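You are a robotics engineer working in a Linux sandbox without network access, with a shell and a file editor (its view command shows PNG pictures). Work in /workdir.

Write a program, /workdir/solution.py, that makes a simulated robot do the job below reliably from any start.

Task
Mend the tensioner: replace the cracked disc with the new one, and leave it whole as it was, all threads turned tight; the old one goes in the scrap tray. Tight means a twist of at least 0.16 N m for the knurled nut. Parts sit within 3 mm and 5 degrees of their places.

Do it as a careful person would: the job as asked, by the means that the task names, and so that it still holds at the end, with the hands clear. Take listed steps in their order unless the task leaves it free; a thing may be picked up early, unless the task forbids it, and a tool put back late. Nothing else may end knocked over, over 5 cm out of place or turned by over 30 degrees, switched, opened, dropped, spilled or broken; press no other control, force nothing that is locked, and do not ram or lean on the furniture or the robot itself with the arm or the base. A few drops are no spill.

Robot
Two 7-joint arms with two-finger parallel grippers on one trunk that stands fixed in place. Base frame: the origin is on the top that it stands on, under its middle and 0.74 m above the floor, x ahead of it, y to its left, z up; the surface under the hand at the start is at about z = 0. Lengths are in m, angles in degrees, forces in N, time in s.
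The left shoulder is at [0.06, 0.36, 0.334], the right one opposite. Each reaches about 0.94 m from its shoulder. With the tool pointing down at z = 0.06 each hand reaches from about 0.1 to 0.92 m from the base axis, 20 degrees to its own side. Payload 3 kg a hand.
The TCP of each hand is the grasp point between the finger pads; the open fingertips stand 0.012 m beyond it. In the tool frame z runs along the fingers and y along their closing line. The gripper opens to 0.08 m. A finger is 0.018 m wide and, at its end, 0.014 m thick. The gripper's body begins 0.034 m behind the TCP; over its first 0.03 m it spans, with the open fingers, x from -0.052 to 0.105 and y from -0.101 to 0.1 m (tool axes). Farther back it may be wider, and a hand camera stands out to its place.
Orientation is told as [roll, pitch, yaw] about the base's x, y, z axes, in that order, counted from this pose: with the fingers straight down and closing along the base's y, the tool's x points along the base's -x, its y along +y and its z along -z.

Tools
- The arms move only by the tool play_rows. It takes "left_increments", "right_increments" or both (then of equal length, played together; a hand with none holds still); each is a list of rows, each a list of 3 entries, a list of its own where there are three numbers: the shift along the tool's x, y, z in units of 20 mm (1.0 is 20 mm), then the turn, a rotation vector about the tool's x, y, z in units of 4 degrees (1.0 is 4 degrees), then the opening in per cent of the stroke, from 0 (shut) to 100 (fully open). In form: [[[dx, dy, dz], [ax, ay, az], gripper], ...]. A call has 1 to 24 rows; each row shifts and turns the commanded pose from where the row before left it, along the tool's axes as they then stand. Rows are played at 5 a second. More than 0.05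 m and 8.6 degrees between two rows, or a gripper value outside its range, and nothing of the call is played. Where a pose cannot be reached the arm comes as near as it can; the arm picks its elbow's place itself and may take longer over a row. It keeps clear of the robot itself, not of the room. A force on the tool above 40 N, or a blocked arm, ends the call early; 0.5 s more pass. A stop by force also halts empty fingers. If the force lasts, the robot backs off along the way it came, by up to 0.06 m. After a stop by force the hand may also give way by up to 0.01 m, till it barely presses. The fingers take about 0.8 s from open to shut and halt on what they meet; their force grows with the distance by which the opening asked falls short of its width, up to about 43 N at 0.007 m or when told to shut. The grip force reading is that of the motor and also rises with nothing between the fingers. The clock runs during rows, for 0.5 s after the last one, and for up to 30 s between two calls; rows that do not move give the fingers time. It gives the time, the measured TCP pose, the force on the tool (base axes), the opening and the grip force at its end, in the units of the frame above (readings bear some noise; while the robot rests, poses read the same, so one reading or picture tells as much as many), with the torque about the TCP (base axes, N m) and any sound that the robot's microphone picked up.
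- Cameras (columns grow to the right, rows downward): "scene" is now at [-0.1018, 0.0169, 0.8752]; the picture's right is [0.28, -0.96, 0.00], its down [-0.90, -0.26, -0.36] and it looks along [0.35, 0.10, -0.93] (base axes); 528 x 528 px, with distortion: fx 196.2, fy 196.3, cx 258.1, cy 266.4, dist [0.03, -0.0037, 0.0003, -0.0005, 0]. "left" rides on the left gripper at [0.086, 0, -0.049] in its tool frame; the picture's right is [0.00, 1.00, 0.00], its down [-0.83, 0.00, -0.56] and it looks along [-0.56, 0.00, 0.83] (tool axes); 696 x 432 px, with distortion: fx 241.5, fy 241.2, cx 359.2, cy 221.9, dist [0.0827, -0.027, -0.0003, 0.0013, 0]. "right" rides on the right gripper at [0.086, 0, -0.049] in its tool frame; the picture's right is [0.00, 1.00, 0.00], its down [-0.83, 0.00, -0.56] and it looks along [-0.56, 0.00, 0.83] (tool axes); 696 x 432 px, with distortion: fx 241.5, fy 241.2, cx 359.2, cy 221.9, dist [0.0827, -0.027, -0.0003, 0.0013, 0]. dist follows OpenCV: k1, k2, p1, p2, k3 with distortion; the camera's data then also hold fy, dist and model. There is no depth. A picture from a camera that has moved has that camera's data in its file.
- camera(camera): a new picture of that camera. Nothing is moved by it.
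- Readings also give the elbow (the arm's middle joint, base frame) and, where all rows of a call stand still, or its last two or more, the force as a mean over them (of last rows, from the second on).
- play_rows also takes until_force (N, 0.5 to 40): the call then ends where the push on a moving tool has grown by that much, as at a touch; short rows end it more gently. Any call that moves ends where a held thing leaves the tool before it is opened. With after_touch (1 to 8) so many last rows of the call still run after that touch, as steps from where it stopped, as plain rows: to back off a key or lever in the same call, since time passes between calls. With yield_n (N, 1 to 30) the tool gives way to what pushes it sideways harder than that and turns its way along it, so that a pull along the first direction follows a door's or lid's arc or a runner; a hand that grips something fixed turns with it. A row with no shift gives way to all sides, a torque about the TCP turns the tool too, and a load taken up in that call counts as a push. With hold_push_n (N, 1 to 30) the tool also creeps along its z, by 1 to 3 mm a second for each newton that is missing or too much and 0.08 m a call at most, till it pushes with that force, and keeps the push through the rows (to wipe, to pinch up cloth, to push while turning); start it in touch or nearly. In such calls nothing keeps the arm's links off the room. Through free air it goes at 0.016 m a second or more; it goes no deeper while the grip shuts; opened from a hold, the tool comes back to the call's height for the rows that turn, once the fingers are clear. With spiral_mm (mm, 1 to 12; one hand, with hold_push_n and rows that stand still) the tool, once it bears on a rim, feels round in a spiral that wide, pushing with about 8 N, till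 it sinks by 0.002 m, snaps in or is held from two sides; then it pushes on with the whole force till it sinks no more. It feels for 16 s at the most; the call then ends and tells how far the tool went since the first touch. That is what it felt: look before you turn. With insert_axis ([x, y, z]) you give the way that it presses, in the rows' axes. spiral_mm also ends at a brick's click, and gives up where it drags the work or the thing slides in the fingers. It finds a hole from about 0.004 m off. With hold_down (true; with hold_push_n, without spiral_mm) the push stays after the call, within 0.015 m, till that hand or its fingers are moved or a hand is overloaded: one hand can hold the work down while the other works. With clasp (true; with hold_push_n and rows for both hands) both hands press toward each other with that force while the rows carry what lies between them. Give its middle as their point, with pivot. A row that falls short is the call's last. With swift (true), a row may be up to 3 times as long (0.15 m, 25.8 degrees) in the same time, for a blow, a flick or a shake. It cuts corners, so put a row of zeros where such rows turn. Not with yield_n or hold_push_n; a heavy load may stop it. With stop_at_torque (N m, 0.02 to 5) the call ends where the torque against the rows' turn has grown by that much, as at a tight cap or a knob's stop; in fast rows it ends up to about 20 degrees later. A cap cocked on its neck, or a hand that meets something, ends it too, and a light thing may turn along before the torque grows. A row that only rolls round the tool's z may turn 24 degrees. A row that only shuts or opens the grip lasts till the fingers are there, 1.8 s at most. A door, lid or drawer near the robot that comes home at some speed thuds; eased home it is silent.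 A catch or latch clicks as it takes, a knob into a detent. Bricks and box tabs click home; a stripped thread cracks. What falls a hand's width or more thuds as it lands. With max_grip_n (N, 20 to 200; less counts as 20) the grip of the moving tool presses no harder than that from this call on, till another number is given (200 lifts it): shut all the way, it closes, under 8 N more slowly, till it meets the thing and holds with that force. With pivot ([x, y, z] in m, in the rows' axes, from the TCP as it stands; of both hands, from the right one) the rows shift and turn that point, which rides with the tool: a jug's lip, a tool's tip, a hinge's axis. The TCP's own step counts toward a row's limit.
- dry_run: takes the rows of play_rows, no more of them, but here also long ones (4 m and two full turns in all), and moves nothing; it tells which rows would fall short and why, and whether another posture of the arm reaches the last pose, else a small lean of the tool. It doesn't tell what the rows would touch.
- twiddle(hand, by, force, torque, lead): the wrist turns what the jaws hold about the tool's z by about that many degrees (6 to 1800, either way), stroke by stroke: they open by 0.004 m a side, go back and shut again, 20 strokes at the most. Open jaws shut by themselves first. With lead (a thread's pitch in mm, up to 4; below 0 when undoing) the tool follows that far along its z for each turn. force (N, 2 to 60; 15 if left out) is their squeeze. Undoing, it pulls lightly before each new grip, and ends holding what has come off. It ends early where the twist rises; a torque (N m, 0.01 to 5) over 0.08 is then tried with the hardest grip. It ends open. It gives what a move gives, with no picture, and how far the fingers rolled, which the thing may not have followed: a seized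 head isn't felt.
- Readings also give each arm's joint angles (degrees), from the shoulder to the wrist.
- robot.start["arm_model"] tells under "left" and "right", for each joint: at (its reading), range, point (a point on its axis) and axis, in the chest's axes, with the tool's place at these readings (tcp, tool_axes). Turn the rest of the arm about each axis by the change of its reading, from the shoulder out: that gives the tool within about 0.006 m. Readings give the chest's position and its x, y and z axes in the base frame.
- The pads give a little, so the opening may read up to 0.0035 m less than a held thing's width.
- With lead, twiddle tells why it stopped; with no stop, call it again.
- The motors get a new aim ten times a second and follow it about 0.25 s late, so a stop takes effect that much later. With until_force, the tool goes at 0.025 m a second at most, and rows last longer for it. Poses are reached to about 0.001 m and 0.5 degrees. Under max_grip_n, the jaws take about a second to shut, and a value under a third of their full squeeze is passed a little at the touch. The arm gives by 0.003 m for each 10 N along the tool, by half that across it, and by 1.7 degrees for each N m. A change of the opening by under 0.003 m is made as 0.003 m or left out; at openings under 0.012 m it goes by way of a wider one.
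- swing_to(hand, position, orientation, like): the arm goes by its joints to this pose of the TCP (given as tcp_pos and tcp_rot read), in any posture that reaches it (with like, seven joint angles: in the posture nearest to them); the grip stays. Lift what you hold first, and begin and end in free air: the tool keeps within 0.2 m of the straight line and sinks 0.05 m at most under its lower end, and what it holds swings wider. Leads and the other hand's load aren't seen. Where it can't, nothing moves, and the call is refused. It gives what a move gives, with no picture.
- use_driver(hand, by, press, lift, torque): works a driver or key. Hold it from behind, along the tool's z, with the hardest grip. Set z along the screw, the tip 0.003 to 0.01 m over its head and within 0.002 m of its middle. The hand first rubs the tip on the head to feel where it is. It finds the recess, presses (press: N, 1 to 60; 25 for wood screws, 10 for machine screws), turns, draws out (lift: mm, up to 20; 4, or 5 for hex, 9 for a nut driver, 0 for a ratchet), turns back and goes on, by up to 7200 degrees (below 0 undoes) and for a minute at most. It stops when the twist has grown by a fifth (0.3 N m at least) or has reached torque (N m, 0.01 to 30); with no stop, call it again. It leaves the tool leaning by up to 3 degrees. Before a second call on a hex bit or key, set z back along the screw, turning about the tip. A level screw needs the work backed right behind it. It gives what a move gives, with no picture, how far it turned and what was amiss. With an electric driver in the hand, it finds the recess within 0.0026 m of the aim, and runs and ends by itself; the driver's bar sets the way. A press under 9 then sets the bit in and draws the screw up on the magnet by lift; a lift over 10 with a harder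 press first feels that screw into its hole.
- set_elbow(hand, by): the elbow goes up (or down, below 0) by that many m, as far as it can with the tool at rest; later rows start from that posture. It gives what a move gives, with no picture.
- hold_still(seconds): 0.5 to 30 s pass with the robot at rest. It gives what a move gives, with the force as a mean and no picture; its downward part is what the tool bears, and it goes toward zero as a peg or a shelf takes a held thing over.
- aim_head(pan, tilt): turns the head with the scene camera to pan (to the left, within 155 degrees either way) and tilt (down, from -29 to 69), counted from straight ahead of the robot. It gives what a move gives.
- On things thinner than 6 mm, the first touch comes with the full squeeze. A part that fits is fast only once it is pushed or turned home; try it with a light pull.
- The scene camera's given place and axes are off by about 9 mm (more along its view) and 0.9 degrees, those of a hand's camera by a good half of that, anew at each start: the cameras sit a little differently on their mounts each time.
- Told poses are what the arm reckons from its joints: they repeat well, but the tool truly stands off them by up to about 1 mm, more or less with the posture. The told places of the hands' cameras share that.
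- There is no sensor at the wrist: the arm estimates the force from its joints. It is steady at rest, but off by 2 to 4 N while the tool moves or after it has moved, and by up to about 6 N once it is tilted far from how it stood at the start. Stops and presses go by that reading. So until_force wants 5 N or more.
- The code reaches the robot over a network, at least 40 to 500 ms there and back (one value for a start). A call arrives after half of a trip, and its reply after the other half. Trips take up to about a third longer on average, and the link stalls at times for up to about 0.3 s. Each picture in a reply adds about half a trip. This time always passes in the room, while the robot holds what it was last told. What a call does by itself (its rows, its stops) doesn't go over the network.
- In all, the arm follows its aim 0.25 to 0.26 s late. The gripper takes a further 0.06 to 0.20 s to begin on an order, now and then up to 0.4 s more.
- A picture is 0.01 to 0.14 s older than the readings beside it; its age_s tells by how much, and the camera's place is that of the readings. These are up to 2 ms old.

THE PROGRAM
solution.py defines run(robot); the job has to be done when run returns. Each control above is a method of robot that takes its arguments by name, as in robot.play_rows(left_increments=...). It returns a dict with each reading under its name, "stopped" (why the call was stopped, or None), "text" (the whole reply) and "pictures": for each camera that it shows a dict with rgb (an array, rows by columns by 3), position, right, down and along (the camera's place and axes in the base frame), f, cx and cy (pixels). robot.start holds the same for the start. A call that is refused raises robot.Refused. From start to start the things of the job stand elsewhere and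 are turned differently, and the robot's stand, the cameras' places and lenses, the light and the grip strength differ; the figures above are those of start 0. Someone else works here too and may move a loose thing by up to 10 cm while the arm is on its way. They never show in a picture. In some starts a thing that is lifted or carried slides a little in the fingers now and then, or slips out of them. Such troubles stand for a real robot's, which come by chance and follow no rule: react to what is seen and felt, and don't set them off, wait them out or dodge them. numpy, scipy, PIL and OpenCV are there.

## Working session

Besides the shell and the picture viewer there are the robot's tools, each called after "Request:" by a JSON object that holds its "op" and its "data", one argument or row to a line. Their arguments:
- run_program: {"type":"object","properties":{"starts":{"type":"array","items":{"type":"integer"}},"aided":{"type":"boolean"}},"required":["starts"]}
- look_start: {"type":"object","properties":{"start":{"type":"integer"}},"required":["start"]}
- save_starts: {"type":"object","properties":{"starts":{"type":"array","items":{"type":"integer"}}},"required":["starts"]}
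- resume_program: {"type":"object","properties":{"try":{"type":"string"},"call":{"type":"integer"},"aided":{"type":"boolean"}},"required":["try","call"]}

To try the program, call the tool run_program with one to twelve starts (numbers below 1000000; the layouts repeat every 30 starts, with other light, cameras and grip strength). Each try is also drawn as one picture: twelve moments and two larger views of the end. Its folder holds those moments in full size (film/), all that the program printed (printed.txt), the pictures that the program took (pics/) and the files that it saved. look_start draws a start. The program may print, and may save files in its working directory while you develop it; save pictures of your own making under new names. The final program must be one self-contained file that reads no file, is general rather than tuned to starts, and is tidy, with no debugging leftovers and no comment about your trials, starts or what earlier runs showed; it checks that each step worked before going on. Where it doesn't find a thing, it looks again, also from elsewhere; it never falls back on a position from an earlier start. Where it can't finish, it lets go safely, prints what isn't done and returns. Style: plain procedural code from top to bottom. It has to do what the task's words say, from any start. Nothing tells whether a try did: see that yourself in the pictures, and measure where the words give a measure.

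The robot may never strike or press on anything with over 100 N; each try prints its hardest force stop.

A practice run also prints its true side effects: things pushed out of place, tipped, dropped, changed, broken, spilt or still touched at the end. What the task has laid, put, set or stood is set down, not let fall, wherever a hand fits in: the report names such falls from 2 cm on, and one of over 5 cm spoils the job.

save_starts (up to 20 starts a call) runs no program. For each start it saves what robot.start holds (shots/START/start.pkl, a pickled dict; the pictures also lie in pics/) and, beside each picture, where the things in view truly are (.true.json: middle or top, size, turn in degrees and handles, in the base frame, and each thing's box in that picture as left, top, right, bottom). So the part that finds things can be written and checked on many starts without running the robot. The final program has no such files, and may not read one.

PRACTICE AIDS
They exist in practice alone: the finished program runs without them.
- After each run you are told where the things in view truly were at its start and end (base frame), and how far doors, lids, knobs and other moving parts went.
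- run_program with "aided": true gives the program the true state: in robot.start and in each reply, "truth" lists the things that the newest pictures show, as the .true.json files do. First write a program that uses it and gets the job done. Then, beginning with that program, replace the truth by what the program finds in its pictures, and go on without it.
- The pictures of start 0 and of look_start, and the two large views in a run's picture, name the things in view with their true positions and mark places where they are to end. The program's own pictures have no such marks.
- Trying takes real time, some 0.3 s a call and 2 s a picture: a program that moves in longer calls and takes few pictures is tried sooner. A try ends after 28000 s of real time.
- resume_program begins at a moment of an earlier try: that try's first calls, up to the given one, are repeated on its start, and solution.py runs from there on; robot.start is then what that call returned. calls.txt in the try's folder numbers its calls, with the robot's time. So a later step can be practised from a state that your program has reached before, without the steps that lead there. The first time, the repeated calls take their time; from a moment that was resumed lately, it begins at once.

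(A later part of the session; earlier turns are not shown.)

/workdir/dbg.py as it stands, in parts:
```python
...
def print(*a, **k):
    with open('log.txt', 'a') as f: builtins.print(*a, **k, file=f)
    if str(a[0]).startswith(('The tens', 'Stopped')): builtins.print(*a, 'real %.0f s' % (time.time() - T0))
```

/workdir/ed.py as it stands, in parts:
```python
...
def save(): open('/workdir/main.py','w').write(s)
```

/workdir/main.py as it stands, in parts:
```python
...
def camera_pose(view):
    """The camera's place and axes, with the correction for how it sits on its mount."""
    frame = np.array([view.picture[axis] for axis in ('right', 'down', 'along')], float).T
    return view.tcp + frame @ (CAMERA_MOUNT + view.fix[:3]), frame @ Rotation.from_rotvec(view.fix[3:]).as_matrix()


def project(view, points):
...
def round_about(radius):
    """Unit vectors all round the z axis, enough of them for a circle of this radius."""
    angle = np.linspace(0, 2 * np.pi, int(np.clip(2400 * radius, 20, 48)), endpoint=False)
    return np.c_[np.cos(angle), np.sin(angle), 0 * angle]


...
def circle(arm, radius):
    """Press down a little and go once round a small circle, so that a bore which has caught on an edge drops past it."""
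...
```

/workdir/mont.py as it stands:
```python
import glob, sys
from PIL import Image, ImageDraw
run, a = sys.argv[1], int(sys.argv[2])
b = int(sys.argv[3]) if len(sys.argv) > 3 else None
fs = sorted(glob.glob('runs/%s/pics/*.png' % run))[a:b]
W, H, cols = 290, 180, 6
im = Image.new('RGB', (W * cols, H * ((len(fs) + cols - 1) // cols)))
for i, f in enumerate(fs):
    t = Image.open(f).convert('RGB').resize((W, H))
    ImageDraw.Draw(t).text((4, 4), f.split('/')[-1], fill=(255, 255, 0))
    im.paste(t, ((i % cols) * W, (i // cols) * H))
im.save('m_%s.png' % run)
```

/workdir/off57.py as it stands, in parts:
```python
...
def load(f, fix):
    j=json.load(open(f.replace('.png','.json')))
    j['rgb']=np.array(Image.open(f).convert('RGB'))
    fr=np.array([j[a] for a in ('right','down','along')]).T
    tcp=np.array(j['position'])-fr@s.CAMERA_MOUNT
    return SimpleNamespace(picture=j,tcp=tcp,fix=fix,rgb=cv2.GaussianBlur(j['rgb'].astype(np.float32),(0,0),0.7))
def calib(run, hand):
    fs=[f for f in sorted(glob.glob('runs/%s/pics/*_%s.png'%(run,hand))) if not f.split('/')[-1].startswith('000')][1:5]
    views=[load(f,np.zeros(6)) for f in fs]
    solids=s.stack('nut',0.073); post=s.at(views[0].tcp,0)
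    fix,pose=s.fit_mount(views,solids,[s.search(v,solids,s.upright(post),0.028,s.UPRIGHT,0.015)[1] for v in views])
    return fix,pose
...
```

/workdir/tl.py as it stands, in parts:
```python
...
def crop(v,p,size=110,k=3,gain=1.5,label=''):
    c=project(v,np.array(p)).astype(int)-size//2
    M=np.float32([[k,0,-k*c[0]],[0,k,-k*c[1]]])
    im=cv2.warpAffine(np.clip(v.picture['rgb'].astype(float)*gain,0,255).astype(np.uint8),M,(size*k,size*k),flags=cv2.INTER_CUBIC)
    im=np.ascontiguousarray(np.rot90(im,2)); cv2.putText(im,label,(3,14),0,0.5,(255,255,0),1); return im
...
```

Request:
{"op": "run_program", "data": {
  "starts": [62,63,64,66,67,68,69,72,76,80,87,95]
}}

```text
start 62: the program ran to its end; ended at 505 s after 285 calls; force stops 0; side effects: none; picture: runs/051_start62/film.png
truly, at the start (base frame, m): tensioner base middle [0.309, 0.022, 0.043], turned -78.0 degrees; disc middle [0.35, -0.188, 0.014], turned -64.0 degrees; brass weight middle [0.309, 0.022, 0.064], turned -78.0 degrees; knurled nut middle [0.309, 0.022, 0.081], turned -78.0 degrees; cracked disc middle [0.309, 0.022, 0.05], turned -78.0 degrees; scrap tin top [0.289, 0.214, 0.004], turned -58.0 degrees; tensioner leaflet middle [0.588, 0.028, 0.133], turned -96.0 degrees; scrap tray middle [0.289, 0.214, 0.013], turned -58.0 degrees; tensioner parts board middle [0.355, -0.189, 0.008], turned -100.0 degrees
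truly, at the end (base frame, m): tensioner base middle [0.309, 0.022, 0.043], turned -78.0 degrees; seat plate middle [0.309, 0.023, 0.039], turned -77.0 degrees; disc middle [0.309, 0.023, 0.05], turned -84.0 degrees; brass weight middle [0.309, 0.022, 0.064], turned -78.0 degrees; knurled nut middle [0.309, 0.022, 0.081], turned -55.0 degrees; cracked disc middle [0.286, 0.212, 0.01], turned -52.0 degrees; scrap tin top [0.289, 0.214, 0.004], turned -58.0 degrees
The tensioner is mended, its nut is tight, and the cracked disc lies in the scrap tray.

start 63: the program ran to its end; ended at 598 s after 311 calls; force stops 0; side effects: none; picture: runs/051_start63/film.png
truly, at the start (base frame, m): tensioner base middle [0.282, -0.074, 0.043], turned -115.0 degrees; disc middle [0.317, -0.306, 0.014], turned -42.0 degrees; brass weight middle [0.282, -0.074, 0.064], turned -115.0 degrees; knurled nut middle [0.282, -0.074, 0.081], turned -115.0 degrees; cracked disc middle [0.282, -0.074, 0.05], turned -115.0 degrees; scrap tin top [0.322, 0.145, 0.004], turned -83.0 degrees; tensioner leaflet middle [0.574, -0.148, 0.133], turned -103.0 degrees; tensioner parts board middle [0.322, -0.282, 0.008], turned -86.0 degrees; scrap tray middle [0.322, 0.145, 0.013], turned -83.0 degrees
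truly, at the end (base frame, m): tensioner base middle [0.281, -0.074, 0.043], turned -115.0 degrees; seat plate middle [0.281, -0.074, 0.039], turned -116.0 degrees; disc middle [0.281, -0.074, 0.05], turned -42.0 degrees; brass weight middle [0.281, -0.073, 0.064], turned -115.0 degrees; knurled nut middle [0.281, -0.074, 0.081], turned -23.0 degrees; cracked disc middle [0.319, 0.146, 0.01], turned -145.0 degrees; scrap tin top [0.322, 0.145, 0.004], turned -83.0 degrees
The tensioner is mended, its nut is tight, and the cracked disc lies in the scrap tray.

start 64: the program ran to its end; ended at 866 s after 440 calls; force stops 0; side effects: none; picture: runs/051_start64/film.png
truly, at the start (base frame, m): tensioner base middle [0.172, -0.104, 0.043], turned -50.0 degrees; disc middle [0.235, -0.247, 0.013], turned -116.0 degrees; brass weight middle [0.172, -0.104, 0.064], turned -50.0 degrees; knurled nut middle [0.172, -0.104, 0.081], turned -50.0 degrees; cracked disc middle [0.172, -0.104, 0.05], turned -50.0 degrees; scrap tin top [0.241, 0.072, 0.004], turned -100.0 degrees; tensioner leaflet middle [0.481, -0.017, 0.133], turned -96.0 degrees; tensioner parts board middle [0.236, -0.336, 0.008], turned -97.0 degrees
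truly, at the end (base frame, m): tensioner base middle [0.172, -0.105, 0.043], turned -50.0 degrees; seat plate middle [0.172, -0.105, 0.039], turned -49.0 degrees; disc middle [0.172, -0.105, 0.05], turned -17.0 degrees; brass weight middle [0.172, -0.104, 0.064], turned -45.0 degrees; knurled nut middle [0.172, -0.105, 0.081], turned 73.0 degrees; cracked disc middle [0.24, 0.07, 0.01], turned -19.0 degrees; scrap tin top [0.241, 0.072, 0.004], turned -100.0 degrees
The tensioner is mended, its nut is tight, and the cracked disc lies in the scrap tray.

start 66: the program ran to its end; ended at 476 s after 281 calls; force stops 0; side effects: none; picture: runs/051_start66/film.png
truly, at the start (base frame, m): tensioner base middle [0.212, 0.063, 0.043], turned -57.0 degrees; disc middle [0.262, -0.082, 0.014], turned -80.0 degrees; brass weight middle [0.212, 0.063, 0.064], turned -57.0 degrees; knurled nut middle [0.212, 0.063, 0.081], turned -57.0 degrees; cracked disc middle [0.212, 0.063, 0.05], turned -57.0 degrees; scrap tin top [0.266, 0.258, 0.004], turned -85.0 degrees; tensioner leaflet middle [0.539, -0.031, 0.133], turned -94.0 degrees; scrap tray middle [0.266, 0.258, 0.013], turned -85.0 degrees
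truly, at the end (base frame, m): tensioner base middle [0.212, 0.063, 0.043], turned -57.0 degrees; seat plate middle [0.212, 0.063, 0.039], turned -57.0 degrees; disc middle [0.212, 0.064, 0.05], turned -79.0 degrees; brass weight middle [0.212, 0.064, 0.064], turned -57.0 degrees; knurled nut middle [0.212, 0.063, 0.081], turned -53.0 degrees; cracked disc middle [0.248, 0.254, 0.01], turned -17.0 degrees; scrap tin top [0.266, 0.258, 0.004], turned -85.0 degrees
The tensioner is mended, its nut is tight, and the cracked disc lies in the scrap tray.

start 67: the program ran to its end; ended at 649 s after 360 calls; force stops 0; side effects: none; picture: runs/051_start67/film.png
truly, at the start (base frame, m): tensioner base middle [0.336, 0.068, 0.043], turned -136.0 degrees; disc middle [0.298, -0.068, 0.014], turned -174.0 degrees; brass weight middle [0.336, 0.068, 0.064], turned -136.0 degrees; knurled nut middle [0.336, 0.068, 0.081], turned -136.0 degrees; cracked disc middle [0.336, 0.068, 0.05], turned -136.0 degrees; scrap tin top [0.298, 0.297, 0.004], turned -80.0 degrees; tensioner leaflet middle [0.542, 0.124, 0.133], turned -88.0 degrees; tensioner parts board middle [0.286, -0.121, 0.008], turned -87.0 degrees; scrap tray middle [0.298, 0.297, 0.013], turned -80.0 degrees
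truly, at the end (base frame, m): tensioner base middle [0.336, 0.067, 0.043], turned -136.0 degrees; seat plate middle [0.336, 0.068, 0.039], turned -135.0 degrees; disc middle [0.335, 0.067, 0.05], turned 166.0 degrees; brass weight middle [0.335, 0.067, 0.064], turned -135.0 degrees; knurled nut middle [0.336, 0.067, 0.081], turned -151.0 degrees; cracked disc middle [0.298, 0.295, 0.01], turned -165.0 degrees; scrap tin top [0.298, 0.297, 0.004], turned -80.0 degrees; scrap tray middle [0.298, 0.297, 0.013], turned -80.0 degrees
The tensioner is mended, its nut is tight, and the cracked disc lies in the scrap tray.

start 68: the program ran to its end; ended at 554 s after 314 calls; force stops 0; side effects: none; picture: runs/051_start68/film.png
truly, at the start (base frame, m): tensioner base middle [0.3, -0.017, 0.043], turned -64.0 degrees; disc middle [0.25, -0.245, 0.014], turned -16.0 degrees; brass weight middle [0.3, -0.017, 0.064], turned -64.0 degrees; knurled nut middle [0.3, -0.017, 0.081], turned -64.0 degrees; cracked disc middle [0.3, -0.017, 0.05], turned -64.0 degrees; scrap tin top [0.301, 0.197, 0.004], turned -83.0 degrees; tensioner leaflet middle [0.548, -0.034, 0.133], turned -93.0 degrees; scrap tray middle [0.301, 0.197, 0.013], turned -83.0 degrees; tensioner parts board middle [0.273, -0.236, 0.008], turned -63.0 degrees
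truly, at the end (base frame, m): tensioner base middle [0.3, -0.017, 0.043], turned -64.0 degrees; seat plate middle [0.3, -0.017, 0.039], turned -64.0 degrees; disc middle [0.3, -0.017, 0.05], turned -14.0 degrees; brass weight middle [0.3, -0.017, 0.064], turned -64.0 degrees; knurled nut middle [0.3, -0.017, 0.081], turned -49.0 degrees; cracked disc middle [0.298, 0.197, 0.01], turned -94.0 degrees; scrap tin top [0.301, 0.197, 0.004], turned -83.0 degrees
The tensioner is mended, its nut is tight, and the cracked disc lies in the scrap tray.

start 69: the program ran to its end; ended at 628 s after 300 calls; force stops 0; side effects: none; picture: runs/051_start69/film.png
truly, at the start (base frame, m): tensioner base middle [0.132, -0.062, 0.043], turned -80.0 degrees; disc middle [0.258, -0.182, 0.014], turned -57.0 degrees; brass weight middle [0.132, -0.062, 0.064], turned -80.0 degrees; knurled nut middle [0.132, -0.062, 0.081], turned -80.0 degrees; cracked disc middle [0.132, -0.062, 0.05], turned -80.0 degrees; scrap tin top [0.237, 0.143, 0.004], turned -98.0 degrees; tensioner leaflet middle [0.481, 0.028, 0.133], turned -81.0 degrees
truly, at the end (base frame, m): tensioner base middle [0.132, -0.062, 0.043], turned -80.0 degrees; seat plate middle [0.132, -0.063, 0.039], turned -80.0 degrees; disc middle [0.132, -0.062, 0.05], turned -7.0 degrees; brass weight middle [0.132, -0.062, 0.064], turned -73.0 degrees; knurled nut middle [0.132, -0.062, 0.081], turned 72.0 degrees; cracked disc middle [0.237, 0.142, 0.01], turned -30.0 degrees; scrap tin top [0.237, 0.143, 0.004], turned -98.0 degrees
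The tensioner is mended, its nut is tight, and the cracked disc lies in the scrap tray.

start 72: the program ran to its end; ended at 612 s after 316 calls; force stops 0; side effects: none; picture: runs/051_start72/film.png
truly, at the start (base frame, m): tensioner base middle [0.377, 0.04, 0.043], turned -56.0 degrees; seat plate middle [0.377, 0.04, 0.039], turned -56.0 degrees; disc middle [0.345, -0.192, 0.014], turned 91.0 degrees; brass weight middle [0.377, 0.04, 0.064], turned -56.0 degrees; knurled nut middle [0.377, 0.04, 0.081], turned -56.0 degrees; cracked disc middle [0.377, 0.04, 0.05], turned -56.0 degrees; scrap tin top [0.353, 0.274, 0.004], turned -115.0 degrees; tensioner leaflet middle [0.595, -0.009, 0.133], turned -89.0 degrees; tensioner parts board middle [0.334, -0.212, 0.008], turned -90.0 degrees; scrap tray middle [0.353, 0.274, 0.013], turned -115.0 degrees
truly, at the end (base frame, m): tensioner base middle [0.377, 0.04, 0.043], turned -55.0 degrees; seat plate middle [0.377, 0.04, 0.039], turned -55.0 degrees; disc middle [0.376, 0.04, 0.05], turned 80.0 degrees; brass weight middle [0.377, 0.039, 0.064], turned -49.0 degrees; knurled nut middle [0.377, 0.04, 0.081], turned -18.0 degrees; cracked disc middle [0.351, 0.271, 0.01], turned -45.0 degrees; scrap tin top [0.353, 0.274, 0.004], turned -115.0 degrees
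The tensioner is mended, its nut is tight, and the cracked disc lies in the scrap tray.

start 76: the program ran to its end; ended at 613 s after 292 calls; force stops 0; side effects: none; picture: runs/051_start76/film.png
truly, at the start (base frame, m): tensioner base middle [0.406, 0.021, 0.043], turned -113.0 degrees; seat plate middle [0.406, 0.021, 0.039], turned -113.0 degrees; disc middle [0.301, -0.181, 0.014], turned 129.0 degrees; brass weight middle [0.406, 0.021, 0.064], turned -113.0 degrees; knurled nut middle [0.406, 0.021, 0.081], turned -113.0 degrees; cracked disc middle [0.406, 0.021, 0.05], turned -113.0 degrees; scrap tin top [0.281, 0.211, 0.004], turned -90.0 degrees; tensioner leaflet middle [0.615, -0.005, 0.133], turned -93.0 degrees; tensioner parts board middle [0.314, -0.207, 0.008], turned -67.0 degrees; scrap tray middle [0.281, 0.211, 0.013], turned -90.0 degrees
truly, at the end (base frame, m): tensioner base middle [0.406, 0.021, 0.043], turned -113.0 degrees; seat plate middle [0.406, 0.022, 0.039], turned -113.0 degrees; disc middle [0.405, 0.021, 0.05], turned 130.0 degrees; brass weight middle [0.405, 0.021, 0.064], turned -112.0 degrees; knurled nut middle [0.406, 0.021, 0.081], turned -144.0 degrees; cracked disc middle [0.277, 0.212, 0.01], turned -84.0 degrees; scrap tin top [0.281, 0.211, 0.004], turned -90.0 degrees
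The tensioner is mended, its nut is tight, and the cracked disc lies in the scrap tray.

start 80: the program ran to its end; ended at 523 s after 305 calls; force stops 0; side effects: none; picture: runs/051_start80/film.png
truly, at the start (base frame, m): tensioner base middle [0.323, -0.054, 0.043], turned -131.0 degrees; seat plate middle [0.323, -0.054, 0.039], turned -131.0 degrees; disc middle [0.348, -0.214, 0.014], turned 128.0 degrees; brass weight middle [0.323, -0.054, 0.064], turned -131.0 degrees; knurled nut middle [0.323, -0.054, 0.081], turned -131.0 degrees; cracked disc middle [0.323, -0.054, 0.05], turned -131.0 degrees; scrap tin top [0.276, 0.18, 0.004], turned -109.0 degrees; tensioner leaflet middle [0.527, -0.061, 0.133], turned -89.0 degrees; scrap tray middle [0.276, 0.18, 0.013], turned -109.0 degrees; tensioner parts board middle [0.258, -0.26, 0.008], turned -110.0 degrees
truly, at the end (base frame, m): tensioner base middle [0.323, -0.054, 0.043], turned -131.0 degrees; seat plate middle [0.323, -0.055, 0.039], turned -133.0 degrees; disc middle [0.323, -0.055, 0.05], turned 131.0 degrees; brass weight middle [0.323, -0.054, 0.064], turned -134.0 degrees; knurled nut middle [0.323, -0.054, 0.081], turned -136.0 degrees; cracked disc middle [0.273, 0.177, 0.01], turned -113.0 degrees; scrap tin top [0.276, 0.18, 0.004], turned -109.0 degrees
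The tensioner is mended, its nut is tight, and the cracked disc lies in the scrap tray.

start 87: the program ran to its end; ended at 585 s after 329 calls; force stops 0; side effects: none; picture: runs/051_start87/film.png
truly, at the start (base frame, m): tensioner base middle [0.282, -0.077, 0.043], turned -99.0 degrees; seat plate middle [0.282, -0.077, 0.039], turned -99.0 degrees; disc middle [0.263, -0.239, 0.014], turned -93.0 degrees; brass weight middle [0.282, -0.077, 0.064], turned -99.0 degrees; knurled nut middle [0.282, -0.077, 0.081], turned -99.0 degrees; cracked disc middle [0.282, -0.077, 0.05], turned -99.0 degrees; scrap tin top [0.316, 0.163, 0.004], turned -82.0 degrees; tensioner parts board middle [0.303, -0.283, 0.008], turned -93.0 degrees; tensioner leaflet middle [0.571, -0.103, 0.133], turned -81.0 degrees; scrap tray middle [0.316, 0.163, 0.013], turned -82.0 degrees
truly, at the end (base frame, m): tensioner base middle [0.281, -0.076, 0.043], turned -99.0 degrees; seat plate middle [0.282, -0.076, 0.039], turned -105.0 degrees; disc middle [0.281, -0.076, 0.05], turned -72.0 degrees; brass weight middle [0.281, -0.076, 0.064], turned -105.0 degrees; knurled nut middle [0.281, -0.076, 0.081], turned 12.0 degrees; cracked disc middle [0.306, 0.146, 0.01], turned -58.0 degrees; scrap tin top [0.316, 0.163, 0.004], turned -82.0 degrees
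The tensioner is mended, its nut is tight, and the cracked disc lies in the scrap tray.

start 95: the program ran to its end; ended at 568 s after 319 calls; force stops 0; side effects: none; picture: runs/051_start95/film.png
truly, at the start (base frame, m): tensioner base middle [0.114, 0.105, 0.043], turned -88.0 degrees; disc middle [0.199, -0.142, 0.014], turned 85.0 degrees; brass weight middle [0.114, 0.105, 0.064], turned -88.0 degrees; knurled nut middle [0.114, 0.105, 0.081], turned -88.0 degrees; cracked disc middle [0.114, 0.105, 0.05], turned -88.0 degrees; scrap tin top [0.25, 0.262, 0.004], turned -97.0 degrees; tensioner leaflet middle [0.528, 0.148, 0.133], turned -90.0 degrees
truly, at the end (base frame, m): tensioner base middle [0.114, 0.105, 0.043], turned -88.0 degrees; disc middle [0.114, 0.105, 0.05], turned 145.0 degrees; brass weight middle [0.114, 0.105, 0.064], turned -88.0 degrees; knurled nut middle [0.114, 0.105, 0.081], turned -126.0 degrees; cracked disc middle [0.248, 0.261, 0.01], turned -27.0 degrees; scrap tin top [0.25, 0.262, 0.004], turned -97.0 degrees
The tensioner is mended, its nut is tight, and the cracked disc lies in the scrap tray.
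```

```bash
cd /workdir && for s in 62 63 64 66 67 68 69 72 76 80 87 95; do echo -n "$s:$(ls runs/051_start$s/pics/*.png | wc -l) "; done; echo; python3 - <<'E'
import glob
from PIL import Image, ImageDraw
S=[62,63,64,66,67,68,69,72,76,80,87,95]
im=Image.new('RGB',(4*420,3*260))
for i,s in enumerate(S):
    fs=sorted(glob.glob('runs/051_start%d/pics/*.png'%s))
    for k,f in enumerate(fs[-2:]):
        t=Image.open(f).convert('RGB').crop((200,30,520,400)).resize((210,243))
        im.paste(t,((i%4)*420+k*208,(i//4)*260+14))
    ImageDraw.Draw(im).text(((i%4)*420+4,(i//4)*260+2),'start %d'%s,fill=(255,255,0))
im.save('ends.png')
E
python3 mont.py 051_start64 13
```

```text
62:40 63:40 64:59 66:41 67:53 68:42 69:39 72:41 76:39 80:39 87:42 95:42 
```

View /workdir/ends.png

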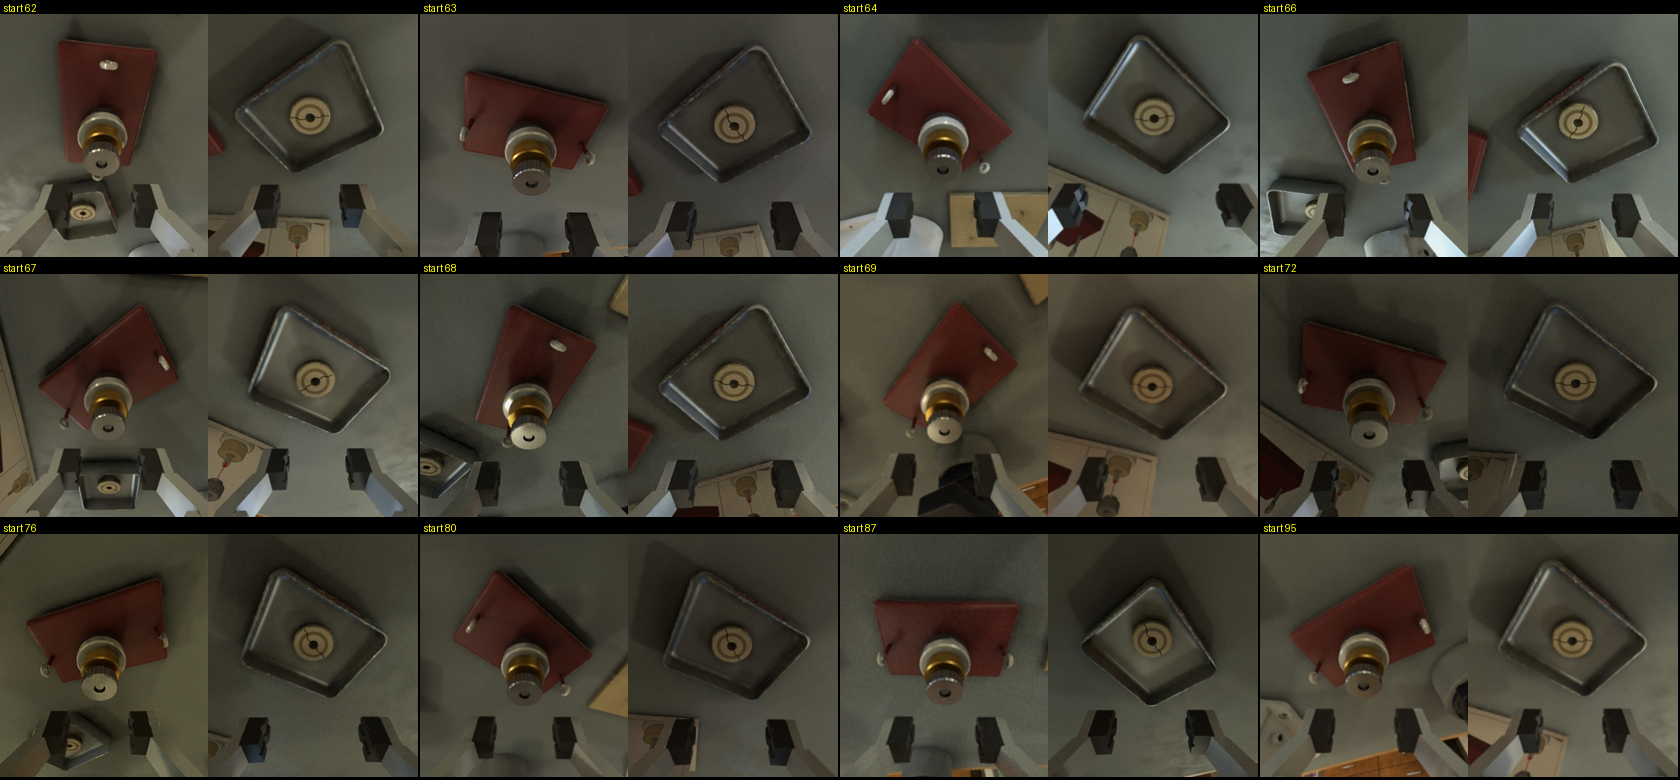

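View /workdir/m_051_start64.png

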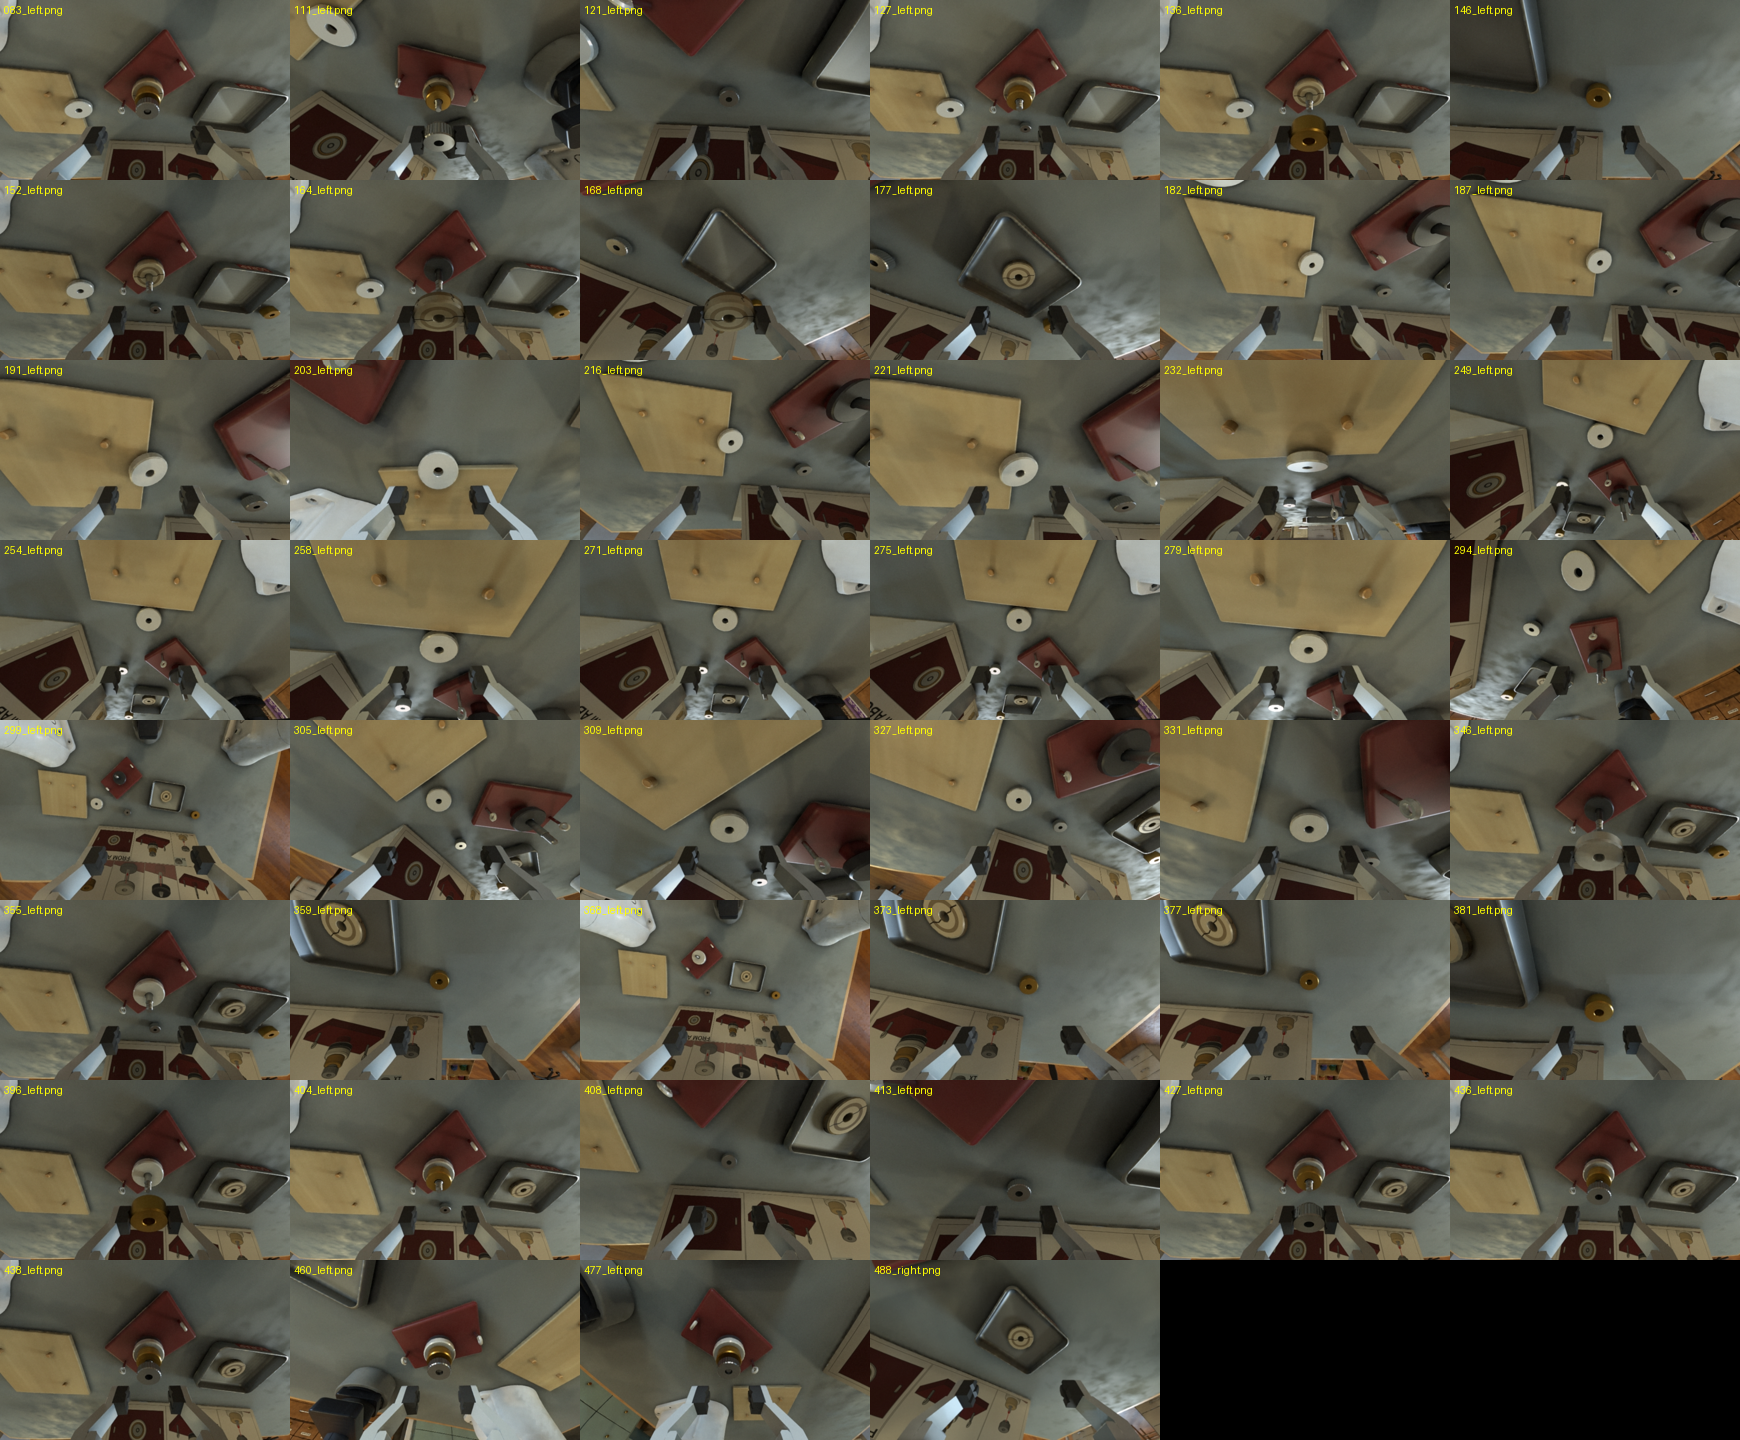

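```bash
cd /workdir && python3 mont.py 051_start67 13 && python3 mont.py 051_start66 19 31 && python3 mont.py 051_start87 19 31 && python3 - <<'E'
from PIL import Image
ims=[Image.open('/workdir/m_051_start%d.png'%s) for s in (67,66,87)]
im=Image.new('RGB',(ims[0].width,sum(i.height+12 for i in ims)),(255,255,255)); y=0
for i in ims: im.paste(i,(0,y)); y+=i.height+12
im=im.resize((int(im.width*0.8),int(im.height*0.8)),Image.LANCZOS); im.save('/workdir/m3.png'); print(im.size)
E
```

```text
(1392, 1612)
```

View /workdir/m3.png

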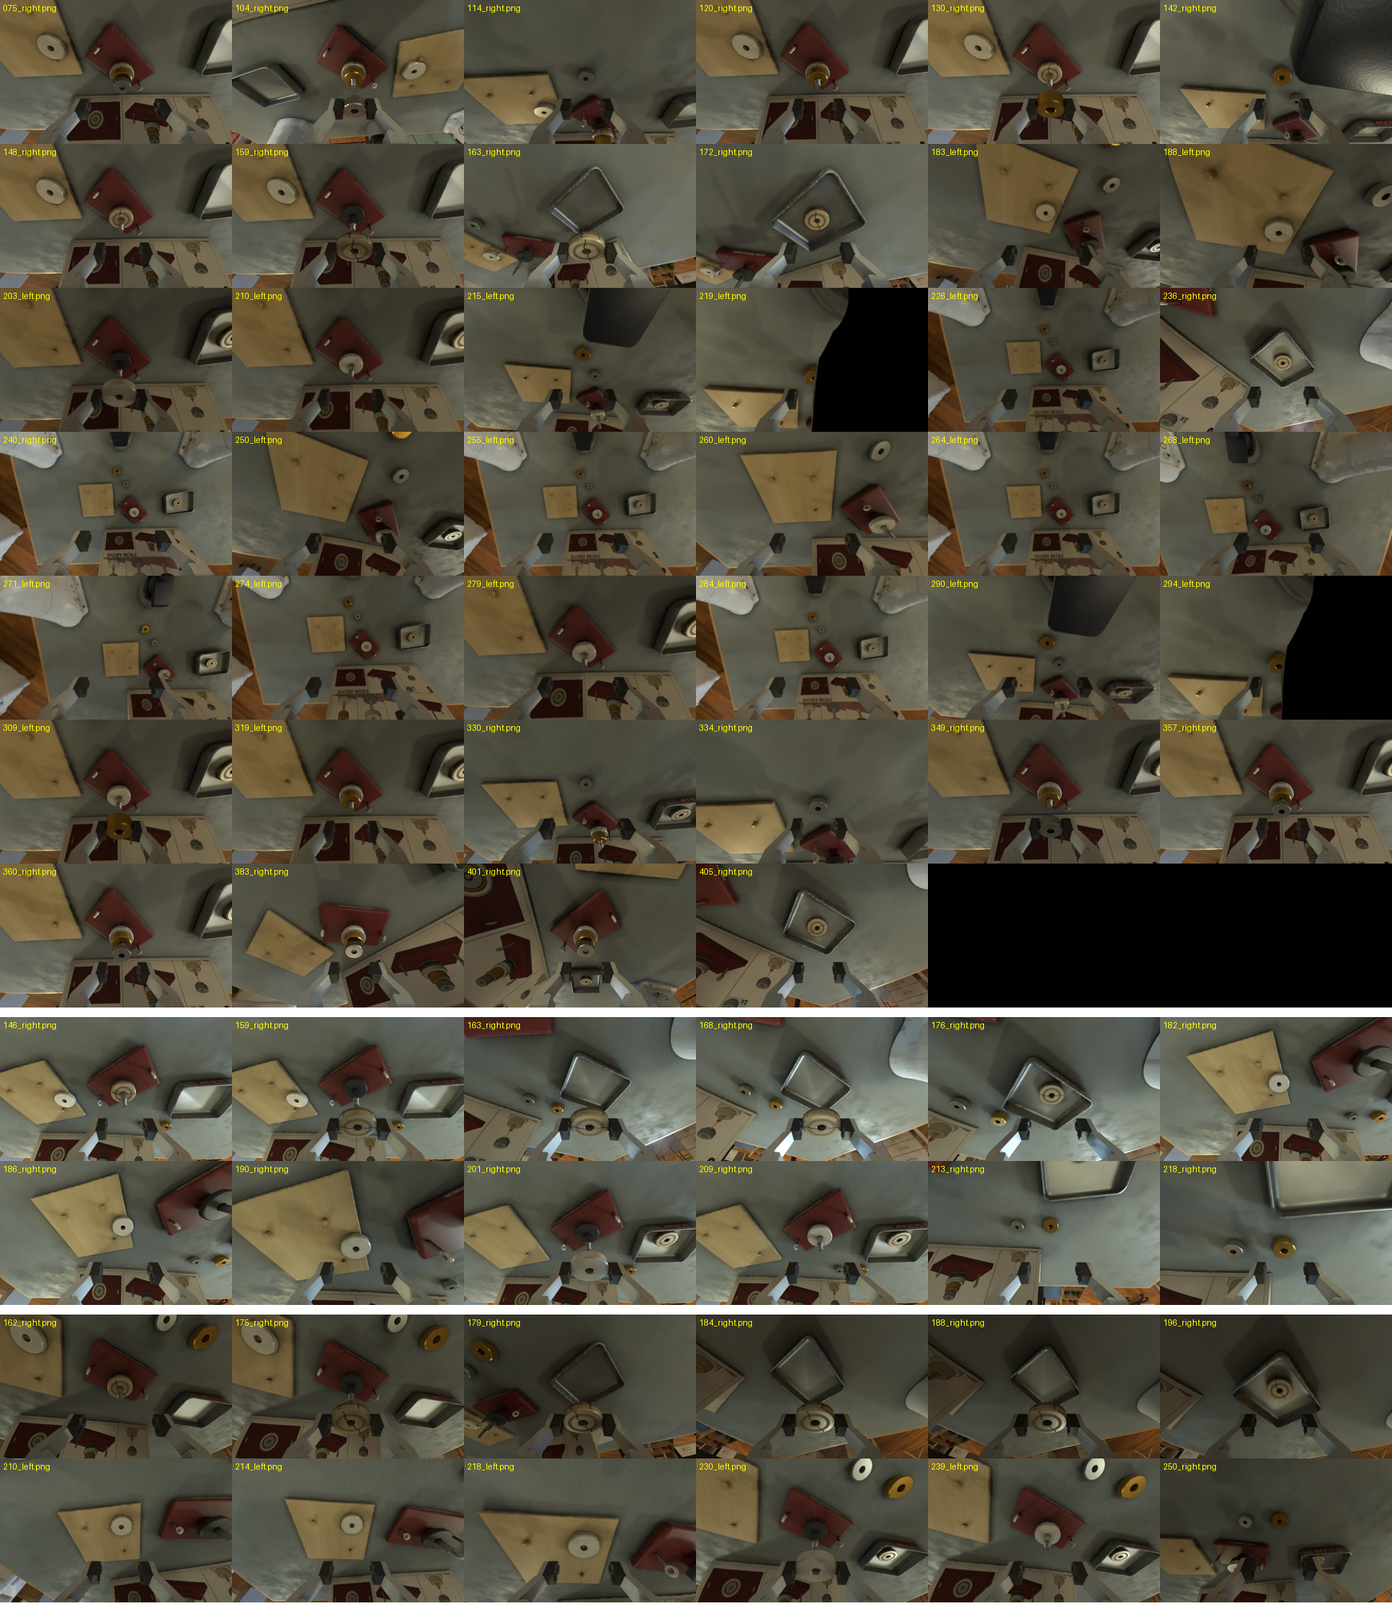

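```bash
cd /workdir && python3 - <<'E'
import numpy as np, cv2, glob
from PIL import Image
from off57 import s, load, calib
run='051_start67'
fix,_=calib(run,'left')
for n in ['215','219','290','294']:
    v=load('runs/%s/pics/%s_left.png'%(run,n),fix); print(n,'tcp',np.round(v.tcp*1000),'eye',np.round(s.camera_pose(v)[0]*1000), v.picture['right'])
tiles=[]
for n in ['226','268','271','215']:
    v=load('runs/%s/pics/%s_left.png'%(run,n),fix)
    im=v.picture['rgb'].copy(); im=np.clip(im.astype(float)*1.8,0,255).astype(np.uint8)
    im=cv2.resize(im,None,fx=1.25,fy=1.25)
    for z,c in ((0,(255,0,0)),(0.1,(0,255,0))):
        for r in (0.05,0.075):
            for p in s.project(v,r*s.round_about(0.02)+s.UP*z): cv2.circle(im,tuple(int(round(q*1.25)) for q in p),1,c,-1)
    tiles.append(im[:300])
Image.fromarray(np.vstack([np.hstack(tiles[:2]),np.hstack(tiles[2:])])).save('trunk.png')
# how near the hand camera came to the trunk's axis in all pictures of the last three batches
import json
rows=[]
for f in glob.glob('runs/0[35][127]_start*/pics/*_*.json'):
    if 'true' in f or 'scene' in f: continue
    p=json.load(open(f))['position']; rows.append((round(np.hypot(*p[:2]),3),np.round(p,3).tolist(),f[5:-5]))
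for r in sorted(rows)[:22]: print(r)
E
```

```text
215 tcp [139. -16. 126.] eye [ 47. -30. 182.] [-0.1679, 0.9858, -0.0055]
219 tcp [138. -16.  52.] eye [ 46. -30. 108.] [-0.1678, 0.9858, -0.0057]
290 tcp [138. -17. 125.] eye [ 46. -31. 181.] [-0.1693, 0.9855, -0.0002]
294 tcp [139. -17.  51.] eye [ 47. -32. 107.] [-0.1696, 0.9855, -0.0005]
(np.float64(0.058), [0.049, -0.031, 0.175], '051_start69/pics/228_left')
(np.float64(0.06), [0.051, -0.031, 0.175], '051_start69/pics/215_left')
(np.float64(0.06), [0.054, -0.028, 0.1], '032_start43/pics/230_right')
(np.float64(0.061), [0.05, -0.036, 0.174], '051_start69/pics/165_right')
(np.float64(0.061), [0.05, -0.034, 0.173], '051_start69/pics/176_right')
(np.float64(0.061), [0.053, -0.03, 0.101], '051_start67/pics/219_left')
(np.float64(0.061), [0.054, 0.028, 0.174], '037_start56/pics/239_right')
(np.float64(0.061), [0.054, 0.029, 0.124], '037_start56/pics/145_right')
(np.float64(0.062), [0.053, -0.031, 0.174], '051_start67/pics/290_left')
(np.float64(0.062), [0.054, -0.03, 0.175], '051_start67/pics/215_left')
(np.float64(0.062), [0.054, 0.029, 0.099], '037_start56/pics/243_right')
(np.float64(0.062), [0.055, -0.028, 0.174], '032_start43/pics/225_right')
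(np.float64(0.062), [0.056, -0.028, 0.124], '032_start43/pics/148_right')
(np.float64(0.063), [0.054, -0.032, 0.1], '051_start67/pics/294_left')
(np.float64(0.065), [0.056, -0.032, 0.125], '051_start67/pics/142_right')
(np.float64(0.065), [0.058, -0.029, 0.123], '037_start59/pics/115_right')
(np.float64(0.066), [0.058, -0.03, 0.175], '037_start59/pics/255_right')
(np.float64(0.066), [0.059, -0.029, 0.098], '037_start59/pics/260_right')
(np.float64(0.066), [0.066, 0.001, 0.098], '037_start53/pics/273_left')
(np.float64(0.067), [0.067, -0.0, 0.173], '037_start53/pics/269_left')
(np.float64(0.069), [0.069, -0.002, 0.123], '037_start53/pics/119_right')
(np.float64(0.07), [0.068, 0.016, 0.123], '037_start54/pics/114_right')
```

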